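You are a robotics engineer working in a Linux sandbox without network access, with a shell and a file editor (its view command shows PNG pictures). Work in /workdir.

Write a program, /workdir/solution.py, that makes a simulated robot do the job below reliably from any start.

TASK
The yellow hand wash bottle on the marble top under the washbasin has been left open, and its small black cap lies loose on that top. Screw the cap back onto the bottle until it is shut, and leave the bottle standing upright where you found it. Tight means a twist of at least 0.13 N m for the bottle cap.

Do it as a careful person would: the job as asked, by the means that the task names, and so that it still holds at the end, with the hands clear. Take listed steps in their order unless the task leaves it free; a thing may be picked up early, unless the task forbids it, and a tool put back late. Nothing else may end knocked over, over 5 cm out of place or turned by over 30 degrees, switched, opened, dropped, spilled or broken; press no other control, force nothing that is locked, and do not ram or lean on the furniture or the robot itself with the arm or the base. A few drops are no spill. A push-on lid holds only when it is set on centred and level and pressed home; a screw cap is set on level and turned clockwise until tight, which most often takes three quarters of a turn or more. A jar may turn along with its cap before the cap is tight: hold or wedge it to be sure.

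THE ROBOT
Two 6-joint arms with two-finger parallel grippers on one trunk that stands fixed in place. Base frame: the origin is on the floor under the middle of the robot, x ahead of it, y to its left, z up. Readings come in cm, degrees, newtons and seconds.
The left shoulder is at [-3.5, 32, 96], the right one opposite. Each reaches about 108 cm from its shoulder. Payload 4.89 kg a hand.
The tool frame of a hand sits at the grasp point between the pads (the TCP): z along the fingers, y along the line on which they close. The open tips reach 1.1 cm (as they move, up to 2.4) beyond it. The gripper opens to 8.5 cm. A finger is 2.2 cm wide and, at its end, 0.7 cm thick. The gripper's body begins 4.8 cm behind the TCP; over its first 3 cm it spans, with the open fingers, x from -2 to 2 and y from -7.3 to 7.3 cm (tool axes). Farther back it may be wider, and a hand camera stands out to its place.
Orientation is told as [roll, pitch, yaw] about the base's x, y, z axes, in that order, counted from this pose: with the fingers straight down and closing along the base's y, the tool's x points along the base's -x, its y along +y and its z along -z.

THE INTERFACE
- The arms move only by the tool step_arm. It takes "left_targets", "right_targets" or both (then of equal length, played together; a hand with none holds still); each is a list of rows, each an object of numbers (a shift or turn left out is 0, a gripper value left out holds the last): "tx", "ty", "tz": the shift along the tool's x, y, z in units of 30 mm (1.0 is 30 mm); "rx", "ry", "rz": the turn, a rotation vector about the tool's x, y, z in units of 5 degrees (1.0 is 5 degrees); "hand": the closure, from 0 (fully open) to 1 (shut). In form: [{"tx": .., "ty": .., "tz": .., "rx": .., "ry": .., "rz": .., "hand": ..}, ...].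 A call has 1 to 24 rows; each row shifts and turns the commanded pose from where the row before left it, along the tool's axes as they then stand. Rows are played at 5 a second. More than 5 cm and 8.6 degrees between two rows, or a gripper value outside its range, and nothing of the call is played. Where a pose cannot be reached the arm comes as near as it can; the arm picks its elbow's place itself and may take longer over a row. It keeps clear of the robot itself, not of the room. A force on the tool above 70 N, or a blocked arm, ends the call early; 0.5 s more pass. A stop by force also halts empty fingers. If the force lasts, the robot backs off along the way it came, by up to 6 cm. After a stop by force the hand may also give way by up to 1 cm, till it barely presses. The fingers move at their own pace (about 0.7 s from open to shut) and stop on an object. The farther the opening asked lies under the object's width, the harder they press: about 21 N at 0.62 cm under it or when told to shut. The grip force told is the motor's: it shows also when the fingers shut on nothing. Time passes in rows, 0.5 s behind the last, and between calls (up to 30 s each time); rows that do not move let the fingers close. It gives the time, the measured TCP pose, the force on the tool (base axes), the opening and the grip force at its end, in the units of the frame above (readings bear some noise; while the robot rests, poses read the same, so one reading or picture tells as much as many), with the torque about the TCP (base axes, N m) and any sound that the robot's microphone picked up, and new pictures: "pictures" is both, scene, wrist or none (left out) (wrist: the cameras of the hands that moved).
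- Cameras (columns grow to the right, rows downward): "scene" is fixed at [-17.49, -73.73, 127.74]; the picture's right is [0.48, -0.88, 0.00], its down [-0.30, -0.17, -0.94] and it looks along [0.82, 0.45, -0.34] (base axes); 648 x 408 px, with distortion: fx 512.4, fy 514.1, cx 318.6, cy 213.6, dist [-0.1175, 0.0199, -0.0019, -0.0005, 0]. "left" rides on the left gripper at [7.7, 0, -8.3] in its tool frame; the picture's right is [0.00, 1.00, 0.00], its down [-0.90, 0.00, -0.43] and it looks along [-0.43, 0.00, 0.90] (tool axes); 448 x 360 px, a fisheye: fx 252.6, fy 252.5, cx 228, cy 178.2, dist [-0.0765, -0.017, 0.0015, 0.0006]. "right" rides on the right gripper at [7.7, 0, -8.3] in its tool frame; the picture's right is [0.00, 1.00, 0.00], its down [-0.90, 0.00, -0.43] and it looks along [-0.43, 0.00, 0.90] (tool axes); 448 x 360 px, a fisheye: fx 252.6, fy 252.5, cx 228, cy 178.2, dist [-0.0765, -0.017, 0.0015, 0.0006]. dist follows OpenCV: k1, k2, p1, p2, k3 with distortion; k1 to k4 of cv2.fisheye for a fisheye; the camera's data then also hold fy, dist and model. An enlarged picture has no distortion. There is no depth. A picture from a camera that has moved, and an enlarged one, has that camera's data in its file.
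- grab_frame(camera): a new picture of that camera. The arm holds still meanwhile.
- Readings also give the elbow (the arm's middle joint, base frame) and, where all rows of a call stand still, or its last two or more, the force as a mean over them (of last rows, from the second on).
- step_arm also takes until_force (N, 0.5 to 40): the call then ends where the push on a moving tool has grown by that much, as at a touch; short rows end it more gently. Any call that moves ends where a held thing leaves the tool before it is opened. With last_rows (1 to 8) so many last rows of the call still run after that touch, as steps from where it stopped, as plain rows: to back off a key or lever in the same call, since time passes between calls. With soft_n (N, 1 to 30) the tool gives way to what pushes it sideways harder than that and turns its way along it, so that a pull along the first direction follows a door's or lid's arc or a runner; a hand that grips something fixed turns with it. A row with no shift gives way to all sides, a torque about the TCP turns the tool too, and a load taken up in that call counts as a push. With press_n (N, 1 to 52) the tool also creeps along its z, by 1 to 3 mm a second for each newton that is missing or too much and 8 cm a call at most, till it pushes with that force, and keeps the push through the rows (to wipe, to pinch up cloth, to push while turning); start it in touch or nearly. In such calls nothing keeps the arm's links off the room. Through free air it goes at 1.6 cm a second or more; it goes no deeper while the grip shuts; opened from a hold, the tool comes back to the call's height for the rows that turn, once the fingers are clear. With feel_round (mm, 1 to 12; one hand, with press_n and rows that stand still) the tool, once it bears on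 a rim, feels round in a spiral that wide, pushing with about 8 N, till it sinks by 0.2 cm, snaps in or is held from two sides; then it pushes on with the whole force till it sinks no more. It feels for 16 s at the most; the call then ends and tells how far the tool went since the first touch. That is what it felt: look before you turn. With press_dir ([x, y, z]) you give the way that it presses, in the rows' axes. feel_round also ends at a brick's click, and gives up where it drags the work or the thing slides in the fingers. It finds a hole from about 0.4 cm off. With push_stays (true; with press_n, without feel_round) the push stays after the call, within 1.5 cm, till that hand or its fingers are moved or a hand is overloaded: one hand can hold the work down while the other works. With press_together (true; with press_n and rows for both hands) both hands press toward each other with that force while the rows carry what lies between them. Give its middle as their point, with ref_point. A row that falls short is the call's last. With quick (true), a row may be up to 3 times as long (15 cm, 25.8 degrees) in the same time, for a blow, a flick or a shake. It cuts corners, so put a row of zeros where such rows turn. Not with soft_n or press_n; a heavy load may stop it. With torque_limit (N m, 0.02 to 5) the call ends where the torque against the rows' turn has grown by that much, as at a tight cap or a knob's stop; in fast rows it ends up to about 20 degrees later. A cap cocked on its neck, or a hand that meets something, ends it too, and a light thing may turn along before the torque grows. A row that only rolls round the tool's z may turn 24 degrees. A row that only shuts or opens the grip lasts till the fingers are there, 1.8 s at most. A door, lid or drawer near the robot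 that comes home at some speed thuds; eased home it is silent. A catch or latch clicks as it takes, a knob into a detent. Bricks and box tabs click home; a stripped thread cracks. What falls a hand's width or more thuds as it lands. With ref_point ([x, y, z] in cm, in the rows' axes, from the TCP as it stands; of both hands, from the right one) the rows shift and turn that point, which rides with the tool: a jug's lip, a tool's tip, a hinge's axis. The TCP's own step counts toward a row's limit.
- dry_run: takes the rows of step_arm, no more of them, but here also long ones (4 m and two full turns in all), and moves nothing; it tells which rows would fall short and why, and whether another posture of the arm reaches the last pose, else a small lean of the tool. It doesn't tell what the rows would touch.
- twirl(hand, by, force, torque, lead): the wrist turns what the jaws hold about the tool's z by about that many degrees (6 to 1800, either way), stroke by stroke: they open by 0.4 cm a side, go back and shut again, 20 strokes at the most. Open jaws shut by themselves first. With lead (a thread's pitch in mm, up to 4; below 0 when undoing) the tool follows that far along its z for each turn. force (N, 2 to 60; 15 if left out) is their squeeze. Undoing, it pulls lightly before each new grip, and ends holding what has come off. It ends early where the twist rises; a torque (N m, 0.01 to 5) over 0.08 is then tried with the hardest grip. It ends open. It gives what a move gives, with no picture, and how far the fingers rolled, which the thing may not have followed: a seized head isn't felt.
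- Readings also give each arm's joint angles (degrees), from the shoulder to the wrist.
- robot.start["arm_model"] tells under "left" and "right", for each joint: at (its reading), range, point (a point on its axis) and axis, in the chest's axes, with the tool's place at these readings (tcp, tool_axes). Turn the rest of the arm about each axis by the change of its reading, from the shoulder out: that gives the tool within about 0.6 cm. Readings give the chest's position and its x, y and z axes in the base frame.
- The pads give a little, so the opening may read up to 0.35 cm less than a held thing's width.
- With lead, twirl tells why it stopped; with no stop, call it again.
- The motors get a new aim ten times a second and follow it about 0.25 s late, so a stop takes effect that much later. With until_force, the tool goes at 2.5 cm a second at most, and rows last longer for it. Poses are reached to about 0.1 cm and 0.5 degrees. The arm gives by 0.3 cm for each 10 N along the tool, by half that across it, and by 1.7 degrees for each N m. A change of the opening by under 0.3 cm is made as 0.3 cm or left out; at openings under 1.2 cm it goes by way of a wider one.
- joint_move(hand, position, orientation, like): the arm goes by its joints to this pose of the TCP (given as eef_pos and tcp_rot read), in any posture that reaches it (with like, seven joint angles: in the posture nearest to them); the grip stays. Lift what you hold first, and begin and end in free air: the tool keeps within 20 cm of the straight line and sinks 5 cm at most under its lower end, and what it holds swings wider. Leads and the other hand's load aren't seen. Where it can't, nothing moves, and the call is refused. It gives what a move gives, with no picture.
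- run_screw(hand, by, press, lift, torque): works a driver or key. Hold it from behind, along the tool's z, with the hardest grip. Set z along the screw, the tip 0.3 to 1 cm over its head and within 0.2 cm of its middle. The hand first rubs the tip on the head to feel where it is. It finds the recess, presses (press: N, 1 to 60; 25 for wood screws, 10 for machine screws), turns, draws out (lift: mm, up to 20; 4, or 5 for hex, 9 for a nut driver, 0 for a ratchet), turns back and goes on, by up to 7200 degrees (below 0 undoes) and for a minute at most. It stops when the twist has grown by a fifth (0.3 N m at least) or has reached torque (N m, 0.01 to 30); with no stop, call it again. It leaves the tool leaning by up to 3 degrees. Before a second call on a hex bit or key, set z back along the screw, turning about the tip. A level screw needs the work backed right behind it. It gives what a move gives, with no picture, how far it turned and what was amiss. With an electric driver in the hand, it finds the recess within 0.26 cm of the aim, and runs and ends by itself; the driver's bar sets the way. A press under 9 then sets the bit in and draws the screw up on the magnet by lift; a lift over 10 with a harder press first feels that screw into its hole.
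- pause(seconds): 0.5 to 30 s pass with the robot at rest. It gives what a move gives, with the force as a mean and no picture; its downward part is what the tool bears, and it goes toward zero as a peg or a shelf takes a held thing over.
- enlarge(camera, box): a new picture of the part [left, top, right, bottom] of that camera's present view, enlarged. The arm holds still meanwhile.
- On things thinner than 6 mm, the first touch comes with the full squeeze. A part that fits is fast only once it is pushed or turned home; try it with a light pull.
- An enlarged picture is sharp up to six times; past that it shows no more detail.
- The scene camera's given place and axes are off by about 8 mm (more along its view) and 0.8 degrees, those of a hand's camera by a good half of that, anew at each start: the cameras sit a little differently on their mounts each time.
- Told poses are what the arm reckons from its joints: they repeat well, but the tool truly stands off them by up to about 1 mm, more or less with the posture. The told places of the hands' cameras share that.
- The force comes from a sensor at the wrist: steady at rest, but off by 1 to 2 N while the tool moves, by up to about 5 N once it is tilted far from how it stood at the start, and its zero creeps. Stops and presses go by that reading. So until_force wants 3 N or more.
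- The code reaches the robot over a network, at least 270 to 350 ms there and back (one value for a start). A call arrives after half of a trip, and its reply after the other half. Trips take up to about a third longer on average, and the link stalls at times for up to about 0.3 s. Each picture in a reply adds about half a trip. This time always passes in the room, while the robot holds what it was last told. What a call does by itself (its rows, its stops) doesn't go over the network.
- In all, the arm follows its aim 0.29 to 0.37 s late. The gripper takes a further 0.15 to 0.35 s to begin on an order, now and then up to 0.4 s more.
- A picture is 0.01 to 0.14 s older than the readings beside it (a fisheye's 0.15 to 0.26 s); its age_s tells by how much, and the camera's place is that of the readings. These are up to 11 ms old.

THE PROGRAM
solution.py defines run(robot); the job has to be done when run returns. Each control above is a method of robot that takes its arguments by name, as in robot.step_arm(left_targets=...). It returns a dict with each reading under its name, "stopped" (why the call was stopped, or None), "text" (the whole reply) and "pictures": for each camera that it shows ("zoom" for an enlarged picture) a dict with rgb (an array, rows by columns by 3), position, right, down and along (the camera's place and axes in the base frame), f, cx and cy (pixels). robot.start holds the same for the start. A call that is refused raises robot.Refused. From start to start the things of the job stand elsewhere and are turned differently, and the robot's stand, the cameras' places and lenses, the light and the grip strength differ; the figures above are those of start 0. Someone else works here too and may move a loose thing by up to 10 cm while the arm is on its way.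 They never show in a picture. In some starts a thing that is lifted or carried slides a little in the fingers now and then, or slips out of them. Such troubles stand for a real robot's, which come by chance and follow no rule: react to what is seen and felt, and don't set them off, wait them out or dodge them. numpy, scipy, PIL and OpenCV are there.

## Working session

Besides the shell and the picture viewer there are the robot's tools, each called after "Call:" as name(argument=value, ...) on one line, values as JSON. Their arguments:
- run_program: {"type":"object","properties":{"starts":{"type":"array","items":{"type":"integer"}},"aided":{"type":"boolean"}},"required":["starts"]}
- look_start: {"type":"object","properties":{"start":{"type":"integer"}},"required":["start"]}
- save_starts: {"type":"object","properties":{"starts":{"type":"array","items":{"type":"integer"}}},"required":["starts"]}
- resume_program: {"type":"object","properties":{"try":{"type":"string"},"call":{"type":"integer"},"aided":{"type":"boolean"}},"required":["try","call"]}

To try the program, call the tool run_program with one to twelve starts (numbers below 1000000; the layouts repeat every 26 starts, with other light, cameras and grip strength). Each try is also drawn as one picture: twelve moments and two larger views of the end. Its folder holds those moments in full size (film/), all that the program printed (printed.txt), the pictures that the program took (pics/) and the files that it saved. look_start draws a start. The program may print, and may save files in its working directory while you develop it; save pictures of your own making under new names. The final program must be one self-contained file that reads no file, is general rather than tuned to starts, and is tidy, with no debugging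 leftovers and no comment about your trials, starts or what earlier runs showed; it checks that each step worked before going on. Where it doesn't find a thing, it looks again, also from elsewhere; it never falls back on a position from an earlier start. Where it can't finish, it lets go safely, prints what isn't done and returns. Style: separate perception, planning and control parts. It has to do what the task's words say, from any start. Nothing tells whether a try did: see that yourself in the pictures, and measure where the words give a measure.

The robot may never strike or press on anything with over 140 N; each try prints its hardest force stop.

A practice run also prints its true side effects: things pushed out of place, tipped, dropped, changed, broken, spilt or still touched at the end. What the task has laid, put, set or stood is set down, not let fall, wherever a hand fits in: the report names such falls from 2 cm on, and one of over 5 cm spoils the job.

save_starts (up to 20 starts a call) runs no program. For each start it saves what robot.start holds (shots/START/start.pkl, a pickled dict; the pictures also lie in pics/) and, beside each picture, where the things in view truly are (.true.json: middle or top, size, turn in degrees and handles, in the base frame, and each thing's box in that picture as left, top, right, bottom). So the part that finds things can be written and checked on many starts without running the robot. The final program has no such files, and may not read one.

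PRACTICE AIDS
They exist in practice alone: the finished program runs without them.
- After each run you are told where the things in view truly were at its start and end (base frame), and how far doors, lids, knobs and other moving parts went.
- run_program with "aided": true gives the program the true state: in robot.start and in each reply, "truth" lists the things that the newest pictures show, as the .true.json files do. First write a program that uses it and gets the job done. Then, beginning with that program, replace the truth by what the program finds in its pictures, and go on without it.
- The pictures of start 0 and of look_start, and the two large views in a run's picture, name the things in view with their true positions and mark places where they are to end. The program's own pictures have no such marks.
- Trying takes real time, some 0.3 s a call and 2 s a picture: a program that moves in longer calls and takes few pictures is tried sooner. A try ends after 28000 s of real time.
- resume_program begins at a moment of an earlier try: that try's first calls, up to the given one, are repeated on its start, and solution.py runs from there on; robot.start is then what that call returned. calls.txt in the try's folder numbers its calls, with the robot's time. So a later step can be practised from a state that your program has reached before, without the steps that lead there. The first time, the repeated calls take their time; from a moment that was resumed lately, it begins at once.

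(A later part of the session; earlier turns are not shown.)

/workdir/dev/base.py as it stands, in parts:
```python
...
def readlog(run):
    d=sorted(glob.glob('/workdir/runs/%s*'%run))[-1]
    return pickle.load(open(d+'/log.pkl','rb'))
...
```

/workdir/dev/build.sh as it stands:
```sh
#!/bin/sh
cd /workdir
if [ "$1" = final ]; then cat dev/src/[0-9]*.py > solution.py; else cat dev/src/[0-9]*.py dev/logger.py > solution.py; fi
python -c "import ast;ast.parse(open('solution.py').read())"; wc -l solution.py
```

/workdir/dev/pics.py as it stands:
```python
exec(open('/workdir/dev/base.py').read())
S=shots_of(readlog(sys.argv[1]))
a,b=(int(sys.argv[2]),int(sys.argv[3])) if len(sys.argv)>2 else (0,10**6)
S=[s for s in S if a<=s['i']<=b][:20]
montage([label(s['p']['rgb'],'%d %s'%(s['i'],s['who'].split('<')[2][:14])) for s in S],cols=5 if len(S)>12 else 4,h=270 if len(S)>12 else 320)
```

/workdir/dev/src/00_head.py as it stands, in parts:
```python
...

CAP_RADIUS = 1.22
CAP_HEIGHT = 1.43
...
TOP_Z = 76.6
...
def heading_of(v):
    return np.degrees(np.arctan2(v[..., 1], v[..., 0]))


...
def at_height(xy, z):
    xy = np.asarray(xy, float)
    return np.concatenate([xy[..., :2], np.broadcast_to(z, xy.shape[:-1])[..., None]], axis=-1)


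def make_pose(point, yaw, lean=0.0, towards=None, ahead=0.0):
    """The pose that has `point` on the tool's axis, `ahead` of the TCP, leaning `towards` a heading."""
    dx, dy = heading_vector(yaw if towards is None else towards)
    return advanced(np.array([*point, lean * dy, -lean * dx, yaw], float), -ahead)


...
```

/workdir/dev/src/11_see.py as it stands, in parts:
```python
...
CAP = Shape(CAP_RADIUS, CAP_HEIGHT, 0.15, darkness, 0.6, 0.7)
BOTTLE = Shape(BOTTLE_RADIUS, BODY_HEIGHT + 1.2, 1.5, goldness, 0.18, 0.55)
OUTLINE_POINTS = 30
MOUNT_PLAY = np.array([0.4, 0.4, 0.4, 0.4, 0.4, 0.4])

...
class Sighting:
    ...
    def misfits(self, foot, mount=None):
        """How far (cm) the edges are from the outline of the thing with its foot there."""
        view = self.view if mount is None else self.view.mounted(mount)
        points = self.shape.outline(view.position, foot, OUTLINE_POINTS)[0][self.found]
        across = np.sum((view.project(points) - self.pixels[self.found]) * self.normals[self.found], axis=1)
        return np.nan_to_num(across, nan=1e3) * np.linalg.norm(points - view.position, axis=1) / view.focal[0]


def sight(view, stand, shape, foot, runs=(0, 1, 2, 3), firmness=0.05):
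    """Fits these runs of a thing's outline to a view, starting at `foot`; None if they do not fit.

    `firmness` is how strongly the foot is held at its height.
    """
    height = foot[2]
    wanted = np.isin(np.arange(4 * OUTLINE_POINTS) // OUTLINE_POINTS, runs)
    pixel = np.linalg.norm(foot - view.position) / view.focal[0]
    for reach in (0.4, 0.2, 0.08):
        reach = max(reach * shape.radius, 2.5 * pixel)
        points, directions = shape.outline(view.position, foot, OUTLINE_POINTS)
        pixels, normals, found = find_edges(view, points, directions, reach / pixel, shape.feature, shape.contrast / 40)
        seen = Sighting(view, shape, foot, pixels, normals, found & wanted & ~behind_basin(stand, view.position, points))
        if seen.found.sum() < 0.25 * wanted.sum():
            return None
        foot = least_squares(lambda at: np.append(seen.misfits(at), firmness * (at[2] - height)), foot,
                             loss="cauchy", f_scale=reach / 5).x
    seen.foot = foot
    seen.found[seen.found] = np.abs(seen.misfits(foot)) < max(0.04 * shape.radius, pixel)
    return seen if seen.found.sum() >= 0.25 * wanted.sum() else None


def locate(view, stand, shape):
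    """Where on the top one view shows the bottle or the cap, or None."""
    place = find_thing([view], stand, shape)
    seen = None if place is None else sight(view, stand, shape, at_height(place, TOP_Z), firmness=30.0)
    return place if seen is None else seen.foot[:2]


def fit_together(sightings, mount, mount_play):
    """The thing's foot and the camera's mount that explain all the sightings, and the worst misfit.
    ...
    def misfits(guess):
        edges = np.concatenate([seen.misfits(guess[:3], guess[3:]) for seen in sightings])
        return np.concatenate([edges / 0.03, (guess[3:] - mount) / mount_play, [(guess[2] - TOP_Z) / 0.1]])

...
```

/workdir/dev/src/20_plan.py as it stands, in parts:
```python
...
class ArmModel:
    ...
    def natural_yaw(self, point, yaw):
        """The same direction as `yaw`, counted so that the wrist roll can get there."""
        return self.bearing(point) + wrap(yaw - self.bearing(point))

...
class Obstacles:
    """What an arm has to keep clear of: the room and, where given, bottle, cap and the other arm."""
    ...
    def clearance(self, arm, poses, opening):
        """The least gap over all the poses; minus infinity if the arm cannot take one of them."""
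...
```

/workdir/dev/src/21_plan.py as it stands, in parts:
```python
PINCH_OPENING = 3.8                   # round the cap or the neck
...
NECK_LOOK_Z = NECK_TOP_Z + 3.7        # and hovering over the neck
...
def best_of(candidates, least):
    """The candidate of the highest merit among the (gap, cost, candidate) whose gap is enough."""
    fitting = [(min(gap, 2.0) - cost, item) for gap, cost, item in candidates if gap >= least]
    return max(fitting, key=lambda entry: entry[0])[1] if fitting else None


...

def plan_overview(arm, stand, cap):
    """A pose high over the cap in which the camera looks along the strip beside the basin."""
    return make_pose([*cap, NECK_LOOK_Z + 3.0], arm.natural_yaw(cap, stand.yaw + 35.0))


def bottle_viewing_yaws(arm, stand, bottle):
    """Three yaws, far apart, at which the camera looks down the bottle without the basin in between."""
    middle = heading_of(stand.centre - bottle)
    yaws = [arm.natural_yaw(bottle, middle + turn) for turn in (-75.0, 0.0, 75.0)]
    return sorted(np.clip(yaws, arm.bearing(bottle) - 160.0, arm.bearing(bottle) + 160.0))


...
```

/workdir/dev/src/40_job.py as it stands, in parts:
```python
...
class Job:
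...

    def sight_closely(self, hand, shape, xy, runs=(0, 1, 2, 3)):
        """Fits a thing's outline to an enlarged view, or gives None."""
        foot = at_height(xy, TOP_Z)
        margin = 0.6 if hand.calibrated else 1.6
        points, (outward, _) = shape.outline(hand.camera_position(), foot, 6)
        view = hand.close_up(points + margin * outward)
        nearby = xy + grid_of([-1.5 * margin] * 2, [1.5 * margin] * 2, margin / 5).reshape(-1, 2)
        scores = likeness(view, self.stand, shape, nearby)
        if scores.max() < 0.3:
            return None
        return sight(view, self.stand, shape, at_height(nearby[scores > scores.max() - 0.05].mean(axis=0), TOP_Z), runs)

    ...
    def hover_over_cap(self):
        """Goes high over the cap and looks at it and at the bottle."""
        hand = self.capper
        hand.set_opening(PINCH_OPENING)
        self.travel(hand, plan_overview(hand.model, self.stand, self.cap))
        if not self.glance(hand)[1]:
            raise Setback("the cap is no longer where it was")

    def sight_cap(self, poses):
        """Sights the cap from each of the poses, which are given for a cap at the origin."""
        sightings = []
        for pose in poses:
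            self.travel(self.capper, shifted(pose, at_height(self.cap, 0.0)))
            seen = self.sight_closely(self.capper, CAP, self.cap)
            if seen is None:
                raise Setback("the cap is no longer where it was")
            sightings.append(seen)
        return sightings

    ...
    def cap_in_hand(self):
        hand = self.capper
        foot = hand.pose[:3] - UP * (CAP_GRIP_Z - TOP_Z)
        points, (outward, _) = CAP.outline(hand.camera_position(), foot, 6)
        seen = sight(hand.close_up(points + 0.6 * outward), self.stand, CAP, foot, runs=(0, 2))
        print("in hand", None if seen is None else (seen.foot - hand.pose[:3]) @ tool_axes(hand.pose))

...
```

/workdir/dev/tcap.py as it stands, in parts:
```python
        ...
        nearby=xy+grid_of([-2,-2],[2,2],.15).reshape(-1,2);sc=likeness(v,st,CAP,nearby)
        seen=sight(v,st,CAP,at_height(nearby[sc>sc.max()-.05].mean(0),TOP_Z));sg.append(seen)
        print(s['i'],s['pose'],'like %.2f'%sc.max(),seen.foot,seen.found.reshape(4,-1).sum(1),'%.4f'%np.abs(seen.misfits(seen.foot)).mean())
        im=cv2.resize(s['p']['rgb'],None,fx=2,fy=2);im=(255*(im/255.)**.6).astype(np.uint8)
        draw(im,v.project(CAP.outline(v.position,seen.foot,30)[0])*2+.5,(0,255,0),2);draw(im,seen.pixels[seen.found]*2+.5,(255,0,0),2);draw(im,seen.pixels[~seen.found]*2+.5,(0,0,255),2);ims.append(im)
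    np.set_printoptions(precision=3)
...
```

View /workdir/dev/a.png

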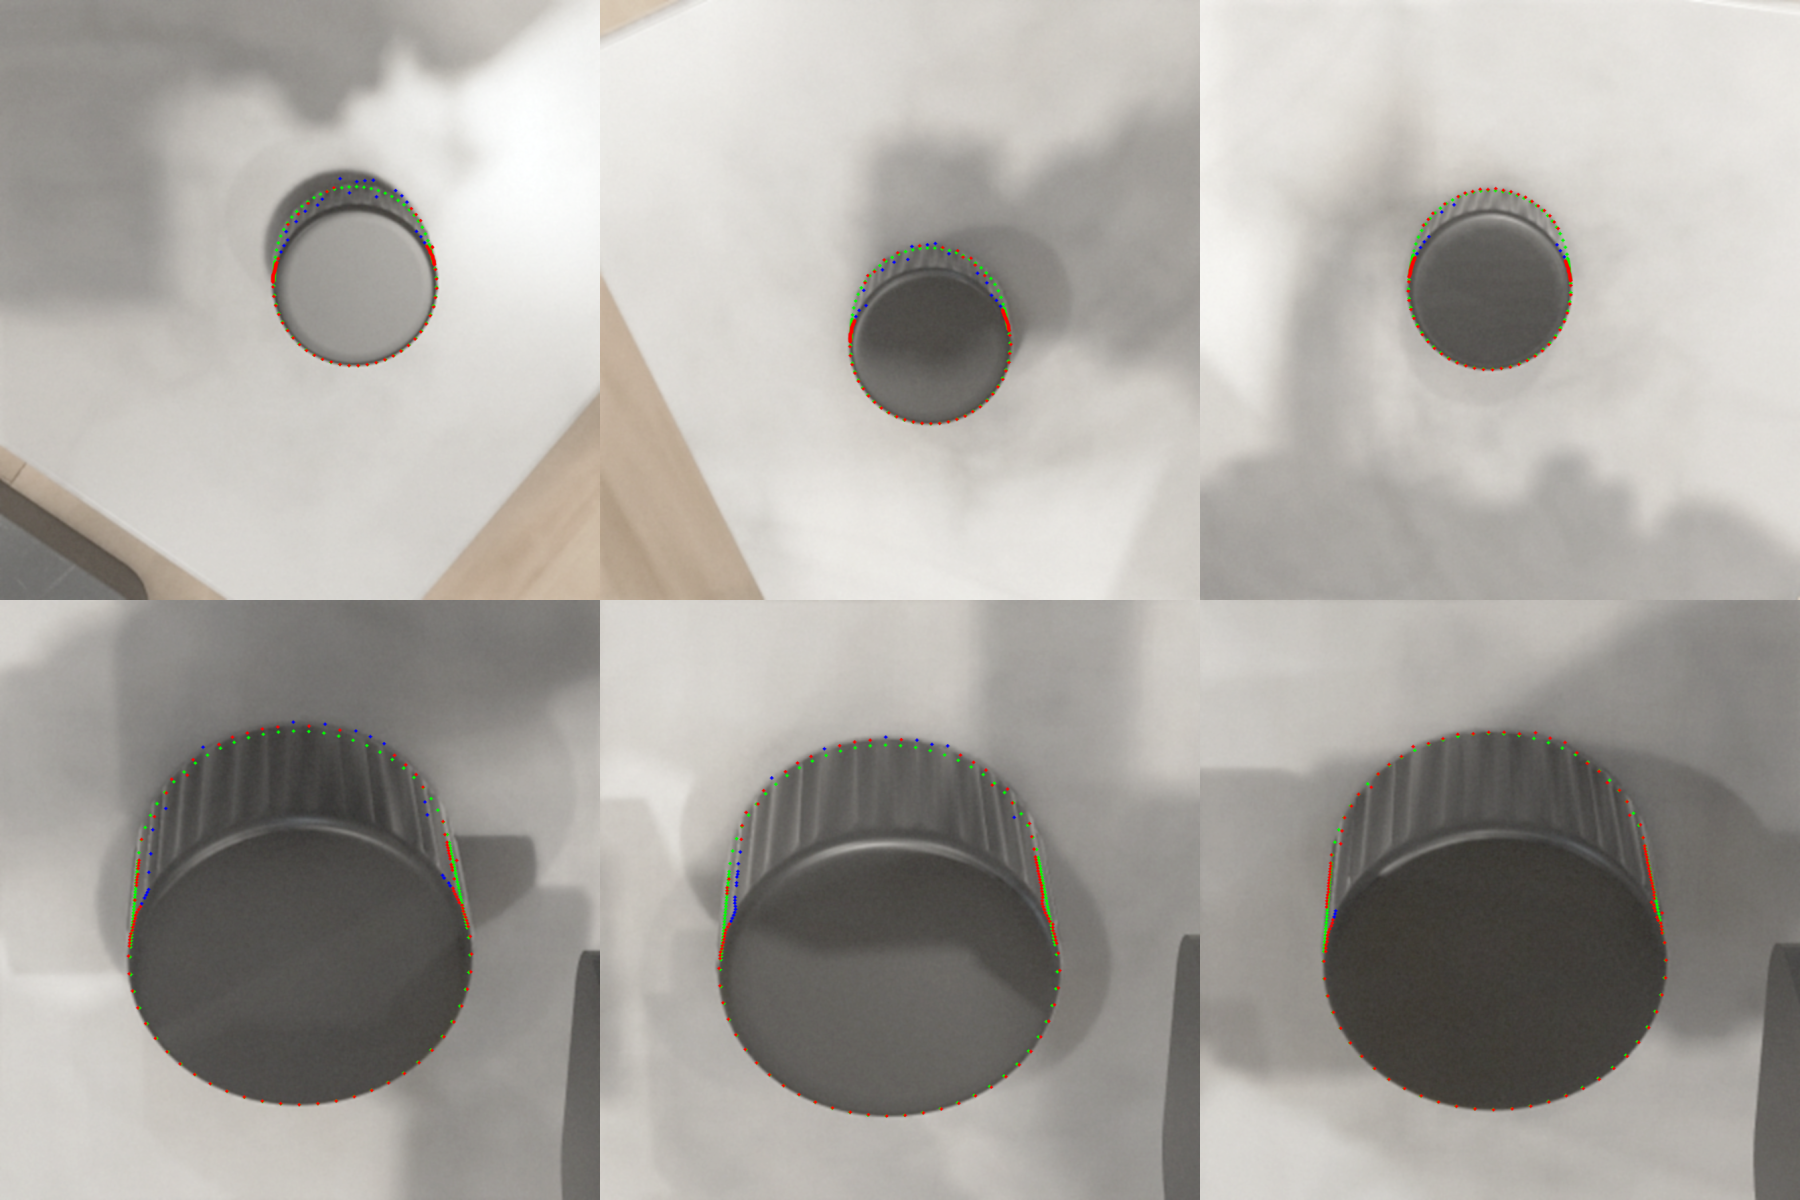

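```bash
cd /workdir; python - <<'EOF'
p='/workdir/dev/src/11_see.py';s=open(p).read()
s=s.replace("OUTLINE_POINTS = 30\n","OUTLINE_POINTS = 50\n")
s=s.replace("runs=(0, 1, 2, 3), firmness=0.05","runs, firmness=1.0")
s=s.replace("at_height(place, TOP_Z), firmness=30.0)","at_height(place, TOP_Z), (0, 1, 2, 3), 30.0)")
open(p,'w').write(s)
p='/workdir/dev/src/40_job.py';s=open(p).read()
s=s.replace("runs=(0, 1, 2, 3)):","runs):").replace("self.sight_closely(self.capper, CAP, self.cap)","self.sight_closely(self.capper, CAP, self.cap, (2,))").replace("runs=(0, 2))","runs=(2,), firmness=30.0)")
s=s.replace("plan_overview(hand.model, self.stand, self.cap)","plan_overview(hand.model, self.stand, self.cap, self.bottle)")
open(p,'w').write(s)
p='/workdir/dev/src/21_plan.py';s=open(p).read()
a=s.index("def plan_overview");b=s.index("def bottle_viewing_yaws")
s=s[:a]+'''def plan_overview(arm, stand, cap, bottle):
    """A pose high over the top in which the camera has cap and bottle side by side, clear of the fingers."""
    candidates = []
    for share in (0.4, 0.2, 0.0):
        point = at_height(cap + share * (bottle - cap), NECK_LOOK_Z + 3.0)
        for turn in (0.0, -25.0, 25.0):
            pose = make_pose(point, arm.natural_yaw(point, heading_of(stand.centre - (cap + bottle) / 2) + turn))
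            candidates.append((Obstacles(stand).clearance(arm, pose, PINCH_OPENING), abs(turn) / 50 - share, pose))
    return best_of(candidates, -np.inf)


'''+s[b:]
open(p,'w').write(s)
EOF
sed -i 's/mean(0),TOP_Z));/mean(0),TOP_Z),(2,));/; s/seen.foot,30)/seen.foot,50)/' dev/tcap.py
cat >> dev/tcap.py <<'EOF'
    for r in (1.18,1.2,1.21,1.22,1.23):
      for ro in (0.1,0.15,0.25):
        CAP.radius=r;CAP.rounding=ro
        f,m,e=fit_together(sg,np.zeros(6),MOUNT_PLAY);print(r,ro,f,m,np.array([np.abs(s.misfits(f,m)).mean() for s in sg])*10)
EOF
python dev/tcap.py 016
```

```text
8 [  59.42    5.04   97.27    0.02    0.14 -142.8 ] like 0.83 [60.38  4.75 76.6 ] [ 0  0 50  0] 0.0024
11 [ 59.46   5.03  97.28  -0.08  -0.18 -22.9 ] like 1.00 [59.89  5.42 76.6 ] [ 0  0 50  0] 0.0024
14 [59.45  5.04 97.28  0.04 -0.3  97.2 ] like 1.00 [59.54  4.64 76.6 ] [ 0  0 50  0] 0.0018
25 [ 59.97   4.77  81.31   0.16  -0.12 -37.7 ] like 1.00 [60.05  5.24 76.83] [ 0  0 50  0] 0.0020
28 [59.98  4.77 81.3   0.14  0.02 52.1 ] like 1.00 [59.63  5.03 76.86] [ 0  0 50  0] 0.0020
31 [59.99  4.77 81.31  0.02 -0.2   7.1 ] like 1.00 [59.8   5.22 76.86] [ 0  0 50  0] 0.0022
(array([59.934,  4.938, 76.607]), array([-0.245, -0.259,  0.037,  0.314, -0.013,  0.083]), np.float64(0.005351273860214458))
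[59.935  4.941 76.63 ] [ 0.1   -0.237  0.3    0.419 -0.845 -0.148] 0.010568564650508643 0.1928393840789795
[np.float64(0.007), np.float64(0.0053), np.float64(0.0078), np.float64(0.0074), np.float64(0.0042), np.float64(0.0106)]
1.18 0.1 [59.93   4.938 76.635] [-0.333 -0.203  0.588  0.458 -0.136 -0.055] [0.097 0.059 0.082 0.079 0.075 0.115]
1.18 0.15 [59.93   4.938 76.636] [-0.355 -0.201  0.635  0.46  -0.096 -0.049] [0.097 0.06  0.081 0.081 0.076 0.116]
1.18 0.25 [59.929  4.938 76.637] [-0.399 -0.198  0.73   0.462 -0.016 -0.039] [0.097 0.062 0.081 0.085 0.081 0.119]
1.2 0.1 [59.932  4.94  76.633] [-0.107 -0.22   0.419  0.439 -0.509 -0.103] [0.076 0.033 0.071 0.074 0.056 0.11 ]
1.2 0.15 [59.932  4.94  76.634] [-0.13  -0.218  0.466  0.44  -0.468 -0.097] [0.076 0.033 0.071 0.076 0.056 0.111]
1.2 0.25 [59.932  4.94  76.636] [-0.175 -0.215  0.56   0.443 -0.387 -0.084] [0.078 0.032 0.07  0.081 0.062 0.115]
1.21 0.1 [59.934  4.941 76.631] [ 0.008 -0.229  0.336  0.428 -0.698 -0.129] [0.072 0.04  0.074 0.073 0.047 0.107]
1.21 0.15 [59.934  4.94  76.632] [-0.015 -0.227  0.382  0.429 -0.657 -0.122] [0.072 0.04  0.073 0.075 0.048 0.109]
1.21 0.25 [59.933  4.94  76.634] [-0.061 -0.224  0.475  0.432 -0.574 -0.108] [0.074 0.04  0.072 0.079 0.053 0.112]
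1.22 0.1 [59.936  4.941 76.628] [ 0.124 -0.239  0.255  0.417 -0.886 -0.156] [0.07  0.054 0.079 0.073 0.041 0.104]
1.22 0.15 [59.935  4.941 76.63 ] [ 0.1   -0.237  0.3    0.419 -0.845 -0.148] [0.07  0.053 0.078 0.074 0.042 0.106]
1.22 0.25 [59.935  4.941 76.633] [ 0.053 -0.233  0.392  0.421 -0.761 -0.132] [0.072 0.052 0.077 0.078 0.047 0.11 ]
1.23 0.1 [59.937  4.942 76.624] [ 0.238 -0.249  0.176  0.406 -1.073 -0.183] [0.07  0.075 0.092 0.075 0.035 0.101]
1.23 0.15 [59.937  4.942 76.627] [ 0.214 -0.246  0.221  0.408 -1.031 -0.174] [0.07  0.074 0.092 0.075 0.036 0.103]
1.23 0.25 [59.937  4.941 76.63 ] [ 0.167 -0.242  0.312  0.41  -0.946 -0.157] [0.071 0.072 0.091 0.078 0.044 0.108]
```

```bash
cd /workdir; sed -i 's/^CAP_RADIUS = 1.22/CAP_RADIUS = 1.205/' dev/src/00_head.py; dev/build.sh
```

```text
1349 solution.py
```

Call:
run_program(starts=[1,0], aided=true)

```text
start 1: the program ran to its end; ended at 222 s after 102 calls; force stops 0; side effects: none; picture: runs/017_start1/film.png
truly, at the start (base frame, cm): hand wash bottle middle [76.3, 4.5, 85.0], turned 117.0 degrees; tap lever middle [91.0, 32.3, 107.1], turned to 0.0 degrees (shut 0.0, open 48.0); temperature knob middle [92.0, 32.3, 112.2], turned to 0.0 degrees (shut -45.0, open 45.0); bottle cap middle [60.0, 5.0, 77.3], turned 0.0 degrees
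truly, at the end (base frame, cm): hand wash bottle middle [76.3, 4.6, 85.0], turned 110.0 degrees; bar of soap middle [58.0, -57.0, 79.0], turned -90.0 degrees; soap dish middle [58.0, -57.0, 77.8], turned -90.0 degrees; basin plug middle [71.0, -53.0, 78.1], turned 0.0 degrees
truly, parts that move: tap lever turns from 0 (shut) to 48 (open) degrees: 0 at the start, 0 to 0 on the way, 0 at the end; temperature knob turns from -45 (shut) to 45 (open) degrees: 0 at the start, 0 to 0 on the way, 0 at the end; vanity drawer slides from 0 (shut) to 300 (open) mm: 0 at the start, 0 to 0 on the way, 0 at the end; soap pump slides from 0 (shut) to 13 (open) mm: -0 at the start, -0 to -0 on the way, -0 at the end
UTH 1 4.9 cap [60.0, 5.0, 77.3] 0.0 0
cap [59.931  4.938 76.624] [-0.098 -0.187  0.423  0.476 -0.465  0.109] 0.012400391926677882
in hand [ 0.016 -0.043  2.57 ]
      TRUTH 41 80.2 cap [71.1, 4.6, 95.3] -126.0 0
      TRUTH 42 82.8 cap [76.3, 4.6, 95.4] 178.0 0
      TRUTH 48 93.7 cap [76.6, 4.7, 95.7] 2.0 0
bottle 1 [76.254  4.455 76.627] [-0.098 -0.187  0.424  0.485 -0.468  0.109] 0.023427396347166052
in hand [-0.44   0.085  2.571]
      TRUTH 57 105.6 cap [76.3, 4.6, 95.0] 92.0 0
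      TRUTH 58 108.1 cap [76.3, 4.6, 94.1] 92.0 0
peck [0. 0.] True [ 0.026  0.015 -0.71   0.093  0.106 -0.139]
      TRUTH 59 109.2 cap [76.3, 4.6, 94.6] 92.0 0
      TRUTH 64 118.5 cap [76.2, 4.5, 94.1] 92.0 0
peck [0.11 0.  ] True [-0.021 -0.045 -0.69   0.093  0.106 -0.139]
      TRUTH 65 119.5 cap [76.2, 4.5, 94.6] 92.0 0
      TRUTH 70 129.1 cap [76.2, 4.8, 94.1] 93.0 0
peck [-0.11  0.  ] True [ 0.024  0.066 -0.88   0.093  0.106 -0.139]
      TRUTH 71 130.2 cap [76.2, 4.8, 94.6] 93.0 0
      TRUTH 72 132.0 cap [76.4, 4.7, 95.0] 93.0 0
      TRUTH 76 139.7 cap [76.3, 4.6, 94.1] 93.0 0
peck [-0.055 -0.095] True [ 0.015 -0.046 -0.9    0.093  0.106 -0.139]
      TRUTH 77 145.3 cap [76.4, 4.4, 93.2] -87.0 0
started 180.0 [   0.03     0.066   -0.92     0.22    -0.285 -179.94 ] [-0.3, 1.1, 7.8] [0.05, 0.12, 0.03]
held [-0.2, 0.5, 2.4] 4.68
      TRUTH 83 188.4 tle [76.3, 4.6, 85.0] 110.0 1
      TRUTH 83 188.4 cap [76.4, 4.5, 93.0] 38.0 1
      STOP 83 the twist at the wrist rose to the torque asked for
[-1.06, 0.77, 2.12]
right_torque: [-0.25, -0.14, -0.08]
right_gripper_width: 4.61
right_finger_force: 41.1
right_joint angles: [8.3, 54.6, 0.0, 75.1, 137.2, 28.3, -81.5]
right_elbow: [40.18, -36.31, 120.6]
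chest position: [0.01, -0.02, 95.99]
chest axes: [[1.0, 0.0, 0.0], [0.0, 1.0, 0.0], [0.0, 0.0, 1.0]]
fingers rolled: 210.0
strokes: 3
stopped: the twist at the wrist rose to the torque asked for ['stopped', 'text', 'time_s', 'left_eef_pos', 'left_tcp_rot', 'left_wrist_force', 'left_mean force', 'left_torque', 'left_gripper_width', 'left_finger_force', 'left_joint angles', 'left_elbow', 'right_eef_pos', 'right_tcp_rot', 'right_wrist_force', 'right_mean force', 'right_torque', 'right_gripper_width', 'right_finger_force', 'right_joint angles', 'right_elbow', 'chest position', 'chest axes', 'fingers rolled', 'strokes', 'truth', 'pictures']
torque 0.1 -83.79999999999998
torque 0.23 -84.70000000000002
torque 0.23 -85.79999999999998
torque 0.24 -86.6
home [76.254  4.455] [76.36  4.47]

start 0: the program ran to its end; ended at 371 s after 189 calls; force stops 0; side effects: none; picture: runs/017_start0/film.png
truly, at the start (base frame, cm): hand wash bottle middle [62.2, -62.4, 85.0], turned -111.0 degrees; bottle cap middle [42.4, -42.4, 77.3], turned -45.0 degrees
truly, at the end (base frame, cm): hand wash bottle middle [62.2, -62.0, 85.0], turned -118.0 degrees; bottle cap middle [62.2, -62.0, 93.0], turned 96.0 degrees; tap lever middle [83.7, -45.0, 107.1], turned to 0.0 degrees (shut 0.0, open 48.0); temperature knob middle [84.3, -45.7, 112.2], turned to 0.0 degrees (shut -45.0, open 45.0)
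truly, parts that move: tap lever turns from 0 (shut) to 48 (open) degrees: 0 at the start, 0 to 0 on the way, 0 at the end; temperature knob turns from -45 (shut) to 45 (open) degrees: 0 at the start, 0 to 0 on the way, 0 at the end; vanity drawer slides from 0 (shut) to 300 (open) mm: 0 at the start, 0 to 0 on the way, 0 at the end
80.0 [   0.108   -0.201   -0.14    -0.318   -0.242 -179.883] [0.0, -1.8, 9.2] [-0.08, -0.06, 0.01]
load before -9.5
      TRUTH 136 241.2 tle [54.6, -57.2, 85.3] -112.0 0
      TRUTH 136 241.2 cap [54.6, -57.2, 93.5] -76.0 0
load lifted 2.4
      TRUTH 138 247.3 tle [46.9, -49.0, 85.8] -112.0 0
      TRUTH 138 247.3 cap [46.9, -49.0, 94.0] -76.0 0
load carried 2.7
      TRUTH 140 251.0 tle [47.0, -49.1, 85.0] -112.0 0
      TRUTH 140 251.0 cap [46.9, -49.0, 93.2] -76.0 0
set down True [-7.75   8.35   0.01  -0.     0.001 -0.1  ]
      TRUTH 145 267.7 tle [47.0, -49.0, 85.0] -112.0 1
held [-1.8, 0.0, 1.6] 4.68
      TRUTH 146 296.6 cap [47.1, -49.0, 93.0] 102.0 1
      STOP 146 the twist at the wrist rose to the torque asked for
[-0.44, -0.24, 0.05]
right_torque: [0.08, -0.07, -0.01]
right_gripper_width: 3.74
right_finger_force: 0.1
right_joint angles: [-28.5, -6.9, 0.0, 126.2, 119.9, 90.0, -26.5]
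right_elbow: [1.8, -38.9, 138.22]
chest position: [-0.02, -0.01, 96.0]
chest axes: [[1.0, 0.0, 0.0], [0.0, 1.0, 0.0], [0.0, 0.0, 1.0]]
fingers rolled: 182.0
strokes: 4
stopped: the twist at the wrist rose to the torque asked for ['stopped', 'text', 'time_s', 'left_eef_pos', 'left_tcp_rot', 'left_wrist_force', 'left_mean force', 'left_torque', 'left_gripper_width', 'left_finger_force', 'left_joint angles', 'left_elbow', 'right_eef_pos', 'right_tcp_rot', 'right_wrist_force', 'right_mean force', 'right_torque', 'right_gripper_width', 'right_finger_force', 'right_joint angles', 'right_elbow', 'chest position', 'chest axes', 'fingers rolled', 'strokes', 'truth', 'pictures']
torque 0.12 -2.6015708142703318
torque 0.23 -3.401570814270343
torque 0.23 -4.601570814270332
torque 0.22 -5.2015708142703545
torque 0.22 -6.301570814270349
torque 0.22 -7.401570814270343
torque 0.24 -8.501570814270337
      TRUTH 165 321.9 tle [47.3, -49.2, 85.0] -118.0 0
      TRUTH 165 321.9 cap [47.3, -49.2, 93.0] 96.0 0
load before 0.8
      TRUTH 179 348.9 tle [47.3, -49.2, 85.8] -118.0 0
      TRUTH 179 348.9 cap [47.4, -49.2, 93.8] 96.0 0
load lifted 4.3
      TRUTH 181 356.0 tle [59.0, -59.3, 85.8] -118.0 0
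      TRUTH 181 356.0 cap [59.1, -59.4, 93.8] 96.0 0
      TRUTH 182 358.4 tle [62.2, -62.0, 85.8] -118.0 0
      TRUTH 182 358.4 cap [62.2, -62.1, 93.8] 96.0 0
load carried 4.2
      TRUTH 184 362.0 tle [62.2, -62.0, 85.0] -118.0 0
      TRUTH 184 362.0 cap [62.2, -62.1, 93.0] 96.0 0
set down True [ 14.849 -12.828   0.03   -0.094   0.178  -0.045]
home [ 62.355 -62.066] [ 62.374 -61.989]
```

```bash
cd /workdir; cat > dev/calls.py <<'EOF'
exec(open('/workdir/dev/base.py').read())
log=readlog(sys.argv[1]);side=sys.argv[2];a,b=int(sys.argv[3]),int(sys.argv[4])
for i,(name,k,who,r) in enumerate(log):
    if a<=i<=b and 'left_tcp_rot' in r:
        t={('cap' if 'cap' in x['name'] else 'bot'):(x['centre'],x['yaw'],x['tilt']) for x in r.get('truth') or [] if 'bottle' in x['name']}
        w=[x for x in who.split('<') if x not in('step','play','rest')]
        print(i,r['time_s'],'<'.join(w[:2]),r[side+'_eef_pos'],r[side+'_tcp_rot'],'F',r[side+'_wrist_force'],r.get(side+'_mean force',''),'T',r[side+'_torque'],r[side+'_gripper_width'],r[side+'_finger_force'],t.get('cap'),t.get('bot'),(r['stopped'] or '')[:30])
EOF
python dev/calls.py 017_start1 left 31 92; cat runs/017_start0/printed.txt | head -60 | grep -v TRUTH; python dev/pics.py 017_start1 0 200
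```

```text
31 60.8 close_up<sight_closely [59.94, 4.76, 81.31] [-0.2, -0.1, 7.2] F [-0.1, -0.1, 0.0] [-0.08, -0.22, 0.03] T [-0.01, -0.03, 0.01] 3.79 0.0 ([60.0, 5.0, 77.3], 0.0, 0) ([76.3, 4.5, 85.0], 117.0, 0) 
33 63.1 move<settle [59.89, 4.94, 81.01] [-0.2, -0.1, 7.2] F [0.4, 0.6, 0.1]  T [-0.1, 0.05, 0.01] 3.79 0.0 ([60.0, 5.0, 77.3], 0.0, 0) ([76.3, 4.5, 85.0], 117.0, 0) 
34 64.8 move<settle [60.02, 5.0, 80.79] [-0.2, -0.1, 7.2] F [-0.1, 0.0, 0.6]  T [0.0, -0.02, 0.01] 3.79 0.0 ([60.0, 5.0, 77.3], 0.0, 0) ([76.3, 4.5, 85.0], 117.0, 0) 
35 66.6 move<settle [59.91, 4.92, 80.89] [-0.2, -0.1, 7.2] F [0.1, -0.1, 0.4]  T [0.0, 0.01, 0.01] 3.79 0.1 ([60.0, 5.0, 77.3], 0.0, 0) ([76.3, 4.5, 85.0], 117.0, 0) 
36 68.3 move<settle [59.91, 4.88, 80.91] [-0.2, -0.1, 7.2] F [0.2, -0.2, 0.6]  T [0.01, 0.04, 0.0] 3.79 0.1 ([60.0, 5.0, 77.3], 0.0, 0) ([76.3, 4.5, 85.0], 117.0, 0) 
37 70.5 feel<pick_cap [59.9, 4.91, 79.24] [-0.2, -0.1, 7.2] F [0.4, -0.1, 0.8]  T [-0.01, 0.05, 0.02] 3.79 0.1 ([60.0, 5.0, 77.3], 0.0, 0) ([76.3, 4.5, 85.0], 117.0, 0) 
38 72.7 set_opening<grip [59.9, 4.91, 79.24] [-0.2, -0.1, 7.2] F [0.3, -0.2, 0.7] [0.56, -0.15, 0.6] T [0.02, 0.03, 0.01] 2.45 43.2 ([60.0, 4.9, 77.3], 0.0, 0) ([76.3, 4.5, 85.0], 117.0, 0) 
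39 74.0 close_up<cap_in_hand [59.9, 4.91, 79.24] [-0.2, -0.1, 7.2] F [0.4, -0.3, 0.3] [0.58, -0.07, 0.6] T [0.03, 0.04, 0.02] 2.45 43.1 ([60.0, 4.9, 77.3], 0.0, 0) ([76.3, 4.5, 85.0], 117.0, 0) 
41 80.2 move<travel [71.1, 4.7, 97.19] [0.2, 0.2, -118.9] F [-0.4, 0.4, -0.2]  T [-0.08, -0.06, 0.02] 2.45 42.6 ([71.1, 4.6, 95.3], -126.0, 0) ([76.3, 4.5, 85.0], 117.0, 0) 
42 82.8 move<travel [76.49, 4.58, 97.18] [-0.1, 0.0, -178.4] F [-0.4, -0.1, -0.5]  T [0.0, -0.06, 0.0] 2.4 42.5 ([76.3, 4.6, 95.4], 178.0, 0) ([76.3, 4.5, 85.0], 117.0, 0) 
43 84.1 picture<glance [76.48, 4.58, 97.16] [-0.1, 0.0, -178.3] F [-0.2, 0.0, 0.2] [-0.2, -0.07, 0.14] T [-0.02, -0.04, 0.01] 2.4 43.0 ([76.3, 4.6, 95.3], 178.0, 0) ([76.3, 4.5, 85.0], 117.0, 0) 
45 85.9 move<travel [76.48, 4.58, 97.16] [-0.1, 0.0, -178.3] F [-0.4, -0.3, 0.1]  T [0.01, -0.06, 0.01] 2.4 43.0 ([76.3, 4.6, 95.3], 178.0, 0) ([76.3, 4.5, 85.0], 117.0, 0) 
46 87.2 close_up<sight_closely [76.48, 4.58, 97.16] [-0.1, 0.0, -178.3] F [-0.2, -0.2, 0.2] [-0.22, -0.1, 0.07] T [0.0, -0.04, 0.0] 2.4 42.9 ([76.3, 4.6, 95.3], 178.0, 0) ([76.3, 4.5, 85.0], 117.0, 0) 
48 93.7 move<travel [76.46, 4.63, 97.21] [0.1, -0.1, 3.6] F [0.4, -0.1, -0.3]  T [-0.02, 0.07, -0.01] 2.4 42.9 ([76.6, 4.7, 95.7], 2.0, 0) ([76.3, 4.5, 85.0], 117.0, 0) 
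49 95.0 move<travel [76.46, 4.63, 97.23] [0.1, -0.1, 19.0] F [0.1, -0.1, 0.2]  T [-0.01, 0.0, 0.01] 2.4 43.0 ([76.6, 4.7, 95.7], 17.0, 0) ([76.3, 4.5, 85.0], 117.0, 0) 
50 96.3 close_up<sight_closely [76.46, 4.63, 97.23] [0.1, -0.1, 18.9] F [-0.3, -0.1, 0.4] [-0.14, -0.31, 0.32] T [-0.01, -0.06, 0.01] 2.4 42.2 ([76.6, 4.7, 95.7], 17.0, 0) ([76.3, 4.5, 85.0], 117.0, 0) 
52 100.1 move<travel [76.46, 4.61, 97.2] [0.1, -0.1, 93.9] F [-0.1, 0.2, 0.1]  T [-0.04, -0.01, 0.0] 2.4 42.9 ([76.4, 4.8, 95.7], 92.0, 0) ([76.3, 4.5, 85.0], 117.0, 0) 
53 101.5 close_up<sight_closely [76.46, 4.61, 97.21] [0.1, -0.1, 93.8] F [-0.5, 0.2, 0.1] [-0.12, 0.21, 0.09] T [-0.04, -0.07, 0.0] 2.4 42.7 ([76.4, 4.8, 95.7], 92.0, 0) ([76.3, 4.5, 85.0], 117.0, 0) 
55 103.3 close_up<cap_in_hand [76.46, 4.61, 97.21] [0.1, -0.1, 93.8] F [-0.3, 0.1, 0.1] [-0.1, 0.25, 0.08] T [-0.03, -0.04, -0.01] 2.4 42.5 ([76.4, 4.8, 95.7], 92.0, 0) ([76.3, 4.5, 85.0], 117.0, 0) 
57 105.6 move<settle [76.27, 4.45, 96.49] [0.1, -0.1, 93.8] F [0.5, 0.5, 0.6]  T [-0.08, 0.06, 0.01] 2.4 42.8 ([76.3, 4.6, 95.0], 92.0, 0) ([76.3, 4.5, 85.0], 117.0, 0) 
58 108.1 feel<set_cap_on [76.28, 4.47, 95.66] [0.1, -0.1, 93.8] F [0.0, 0.3, 0.5]  T [-0.05, -0.04, 0.0] 2.4 42.8 ([76.3, 4.6, 94.1], 92.0, 0) ([76.3, 4.5, 85.0], 117.0, 0) stopped in row 8 (left hand): 
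59 109.2 move<set_cap_on [76.27, 4.47, 96.1] [0.1, -0.1, 93.8] F [0.2, -0.3, 0.0]  T [0.02, 0.03, -0.01] 2.4 43.0 ([76.3, 4.6, 94.6], 92.0, 0) ([76.3, 4.5, 85.0], 117.0, 0) 
60 111.0 move<settle [76.26, 4.38, 96.33] [0.1, -0.1, 93.8] F [0.0, 0.0, 0.9]  T [-0.03, 0.0, 0.01] 2.4 43.2 ([76.2, 4.5, 94.8], 92.0, 0) ([76.3, 4.5, 85.0], 117.0, 0) 
61 112.7 move<settle [76.22, 4.29, 96.4] [0.1, -0.1, 93.8] F [-0.3, 0.4, 0.2]  T [-0.07, -0.03, 0.02] 2.4 42.9 ([76.2, 4.4, 94.9], 92.0, 0) ([76.3, 4.5, 85.0], 117.0, 0) 
62 114.5 move<settle [76.34, 4.4, 96.35] [0.1, -0.1, 93.8] F [-0.2, 0.5, 0.0]  T [-0.08, -0.03, 0.02] 2.4 42.8 ([76.3, 4.5, 94.8], 92.0, 0) ([76.3, 4.5, 85.0], 117.0, 0) 
63 116.2 move<settle [76.21, 4.31, 96.35] [0.1, -0.1, 93.8] F [0.2, 0.2, -0.2]  T [-0.04, 0.02, 0.01] 2.4 42.7 ([76.2, 4.5, 94.8], 92.0, 0) ([76.3, 4.5, 85.0], 117.0, 0) 
64 118.5 feel<set_cap_on [76.24, 4.3, 95.68] [0.1, -0.1, 93.8] F [-0.4, 0.2, 1.3]  T [-0.05, -0.06, 0.02] 2.4 43.0 ([76.2, 4.5, 94.1], 92.0, 0) ([76.3, 4.5, 85.0], 117.0, 0) stopped in row 7 (left hand): 
65 119.5 move<set_cap_on [76.21, 4.31, 96.08] [0.1, -0.1, 93.8] F [0.1, 0.3, -0.5]  T [-0.07, 0.0, 0.0] 2.4 43.1 ([76.2, 4.5, 94.6], 92.0, 0) ([76.3, 4.5, 85.0], 117.0, 0) 
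66 121.3 move<settle [76.28, 4.57, 96.35] [0.1, -0.1, 93.8] F [-0.5, -0.1, -0.1]  T [0.01, -0.07, 0.0] 2.4 43.1 ([76.2, 4.7, 94.8], 92.0, 0) ([76.3, 4.5, 85.0], 117.0, 0) 
67 123.1 move<settle [76.18, 4.61, 96.38] [0.1, -0.1, 93.8] F [-0.5, 0.3, 0.9]  T [-0.06, -0.07, 0.01] 2.4 42.7 ([76.2, 4.8, 94.9], 92.0, 0) ([76.3, 4.5, 85.0], 117.0, 0) 
68 124.8 move<settle [76.26, 4.51, 96.34] [0.1, -0.1, 93.8] F [0.3, 0.0, 0.1]  T [-0.02, 0.04, 0.01] 2.4 43.1 ([76.2, 4.7, 95.0], 93.0, 0) ([76.3, 4.5, 85.0], 117.0, 0) 
69 126.5 move<settle [76.28, 4.61, 96.34] [0.1, -0.1, 93.8] F [-0.5, 0.3, -0.3]  T [-0.07, -0.06, 0.0] 2.4 43.0 ([76.3, 4.8, 95.0], 93.0, 0) ([76.3, 4.5, 85.0], 117.0, 0) 
70 129.1 feel<set_cap_on [76.27, 4.63, 95.49] [0.1, -0.1, 93.8] F [-0.2, 0.3, 1.2]  T [-0.02, -0.03, 0.03] 2.4 43.1 ([76.2, 4.8, 94.1], 93.0, 0) ([76.3, 4.5, 85.0], 117.0, 0) stopped in row 8 (left hand): 
71 130.2 move<set_cap_on [76.26, 4.62, 95.93] [0.1, -0.1, 93.8] F [0.0, 0.4, -0.5]  T [-0.06, -0.02, 0.0] 2.4 43.0 ([76.2, 4.8, 94.6], 93.0, 0) ([76.3, 4.5, 85.0], 117.0, 0) 
72 132.0 move<settle [76.38, 4.58, 96.36] [0.1, -0.1, 93.8] F [0.1, -0.1, 0.5]  T [0.0, 0.02, 0.01] 2.4 42.6 ([76.4, 4.7, 95.0], 93.0, 0) ([76.3, 4.5, 85.0], 117.0, 0) 
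73 133.7 move<settle [76.33, 4.47, 96.35] [0.1, -0.1, 93.8] F [0.0, -0.1, 0.5]  T [0.01, 0.01, 0.01] 2.4 42.9 ([76.3, 4.6, 95.0], 93.0, 0) ([76.3, 4.5, 85.0], 117.0, 0) 
74 135.4 move<settle [76.35, 4.59, 96.39] [0.1, -0.1, 93.8] F [-0.2, 0.5, 0.1]  T [-0.09, -0.03, 0.02] 2.4 43.4 ([76.4, 4.7, 95.0], 93.0, 0) ([76.3, 4.5, 85.0], 117.0, 0) 
75 137.1 move<settle [76.35, 4.48, 96.37] [0.1, -0.1, 93.8] F [0.1, 0.1, 0.5]  T [-0.03, 0.01, 0.01] 2.4 42.8 ([76.3, 4.6, 95.0], 93.0, 0) ([76.3, 4.5, 85.0], 117.0, 0) 
76 139.7 feel<set_cap_on [76.36, 4.47, 95.47] [0.1, -0.1, 93.8] F [0.7, -0.1, 1.7]  T [0.02, 0.1, 0.02] 2.4 42.8 ([76.3, 4.6, 94.1], 93.0, 0) ([76.3, 4.5, 85.0], 117.0, 0) stopped in row 9 (left hand): 
77 145.3 tighten<do [76.35, 4.49, 94.55] [0.3, 0.2, -86.0] F [-0.3, 1.1, 7.8]  T [0.05, 0.12, 0.03] 2.4 42.9 ([76.4, 4.4, 93.2], -87.0, 0) ([76.4, 4.5, 85.0], 113.0, 0) 
78 147.2 set_opening<tighten [76.35, 4.49, 94.55] [0.3, 0.1, -86.0] F [0.1, 1.2, 7.9] [-0.15, 1.11, 7.96] T [0.04, 0.14, 0.0] 2.4 42.3 ([76.4, 4.4, 93.2], -87.0, 0) ([76.4, 4.5, 85.0], 113.0, 0) 
79 153.1 move<travel [76.35, 4.49, 94.54] [0.4, 0.1, -86.0] F [-0.1, 1.4, 8.2]  T [0.01, 0.12, 0.0] 2.4 42.7 ([76.4, 4.4, 93.2], -87.0, 0) ([76.4, 4.5, 85.0], 113.0, 0) 
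80 154.2 move<travel [76.35, 4.49, 94.54] [0.4, 0.1, -86.0] F [0.0, 1.1, 8.4]  T [0.05, 0.17, 0.0] 2.4 42.7 ([76.4, 4.4, 93.2], -87.0, 0) ([76.4, 4.5, 85.0], 113.0, 0) 
81 158.1 feel<tighten [76.36, 4.49, 94.54] [0.4, 0.1, -86.0] F [0.1, 0.6, 7.9]  T [0.09, 0.15, 0.01] 2.4 42.9 ([76.4, 4.4, 93.2], -87.0, 0) ([76.4, 4.5, 85.0], 113.0, 0) 
82 160.4 set_opening<grip [76.33, 4.48, 94.54] [0.3, 0.1, -86.0] F [-0.8, 1.1, 8.0] [-0.53, 0.92, 7.8] T [0.02, 0.13, 0.0] 2.4 42.8 ([76.3, 4.4, 93.2], -87.0, 0) ([76.3, 4.5, 85.0], 113.0, 0) 
83 188.4 tighten<do [76.37, 4.35, 94.37] [-0.3, 0.0, -83.3] F [-0.7, -0.2, 0.1] [-0.59, -0.1, 0.04] T [0.03, -0.11, 0.01] 3.6 0.0 ([76.4, 4.5, 93.0], 38.0, 1) ([76.3, 4.6, 85.0], 110.0, 1) the twist at the wrist rose to
84 189.8 twist<prove_tight [76.37, 4.35, 94.37] [-0.3, 0.0, -83.3] F [-0.6, -0.4, 0.0] [-0.65, -0.15, 0.09] T [0.04, -0.1, 0.01] 3.6 0.1 ([76.4, 4.5, 93.0], 38.0, 1) ([76.3, 4.6, 85.0], 110.0, 1) 
85 191.3 set_opening<grip [76.38, 4.35, 94.38] [-0.2, 0.0, -83.3] F [0.0, 0.0, 0.1] [-0.36, -0.1, 0.12] T [0.03, -0.11, 0.0] 2.45 43.1 ([76.3, 4.5, 93.0], 38.0, 1) ([76.3, 4.6, 85.0], 110.0, 1) 
86 192.4 prove_tight<tighten [76.39, 4.35, 94.38] [-0.2, 0.0, -83.8] F [0.0, 0.0, 0.1]  T [0.0, -0.1, 0.11] 2.45 42.7 ([76.4, 4.5, 93.0], 37.0, 1) ([76.3, 4.6, 85.0], 110.0, 1) 
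87 193.7 twist<prove_tight [76.39, 4.35, 94.38] [-0.2, 0.0, -83.8] F [-0.1, 0.1, 0.1] [-0.03, 0.06, 0.04] T [-0.02, -0.11, 0.11] 2.45 42.9 ([76.4, 4.5, 93.0], 37.0, 1) ([76.3, 4.6, 85.0], 110.0, 1) 
88 194.8 prove_tight<tighten [76.4, 4.35, 94.38] [-0.2, 0.0, -84.7] F [-0.1, 0.0, -0.1]  T [-0.02, -0.07, 0.24] 2.45 43.1 ([76.4, 4.5, 93.0], 36.0, 1) ([76.3, 4.6, 85.0], 110.0, 1) 
89 196.2 twist<prove_tight [76.4, 4.35, 94.38] [-0.2, 0.0, -84.7] F [-0.1, 0.1, 0.1] [-0.01, 0.19, 0.01] T [-0.03, -0.08, 0.24] 2.45 43.1 ([76.4, 4.5, 93.0], 36.0, 1) ([76.3, 4.6, 85.0], 110.0, 1) 
90 197.3 prove_tight<tighten [76.4, 4.35, 94.38] [-0.2, 0.0, -85.8] F [0.2, 0.2, -0.2]  T [-0.05, 0.0, 0.25] 2.45 42.8 ([76.4, 4.5, 93.0], 35.0, 1) ([76.3, 4.6, 85.0], 110.0, 1) 
91 198.6 twist<prove_tight [76.4, 4.35, 94.38] [-0.2, 0.0, -85.8] F [-0.2, 0.5, -0.1] [0.13, 0.37, -0.11] T [-0.08, -0.06, 0.24] 2.45 43.0 ([76.4, 4.5, 93.0], 35.0, 1) ([76.3, 4.6, 85.0], 110.0, 1) 
92 199.7 prove_tight<tighten [76.4, 4.35, 94.38] [-0.2, 0.0, -86.7] F [-0.3, 0.3, 0.3]  T [-0.05, -0.08, 0.26] 2.45 43.1 ([76.4, 4.5, 93.0], 34.0, 1) ([76.3, 4.6, 85.0], 110.0, 1) 
Setback: the bottle is no longer where it was.
load before 0.5
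load lifted 3.5
load carried 3.0
set down True [-7.428  4.905  0.092  0.095 -0.129  0.084]
cap [ 42.478 -42.465  76.627] [-0.128  0.259  0.196 -0.278  0.425  0.085] 0.016246663205189603
in hand [ 0.104 -0.03   2.57 ]
bottle 3 [ 54.789 -57.545  76.67 ] [-0.066  0.265  0.199 -0.269  0.411  0.085] 0.04150636556367149
in hand [ 0.214 -0.029  2.57 ]
peck [0. 0.] True [ 0.031 -0.065 -0.37   0.08   0.06  -0.183]
peck [0.11 0.  ] True [-0.015  0.053 -0.34   0.08   0.06  -0.183]
peck [-0.11  0.  ] True [ 0.058  0.017 -0.35   0.08   0.06  -0.183]
peck [-0.055 -0.095] True [-0.032 -0.016 -0.33   0.08   0.06  -0.183]
peck [0.055 0.095] True [-0.006  0.006 -0.34   0.08   0.06  -0.183]
peck [-0.055  0.095] True [-0.01  -0.041 -0.37   0.08   0.06  -0.183]
peck [ 0.055 -0.095] True [-0.018  0.061 -0.37   0.08   0.06  -0.183]
peck [0.22 0.  ] True [-0.032 -0.04  -0.36   0.08   0.06  -0.183]
peck [-0.22  0.  ] True [ 0.014 -0.02  -1.19   0.08   0.06  -0.183]
started 180.0 [   0.108   -0.201   -0.14    -0.318   -0.242 -179.883] [0.0, -1.8, 9.2] [-0.08, -0.06, 0.01]
load before -9.5
load lifted 2.4
load carried 2.7
set down True [-7.75   8.35   0.01  -0.     0.001 -0.1  ]
```

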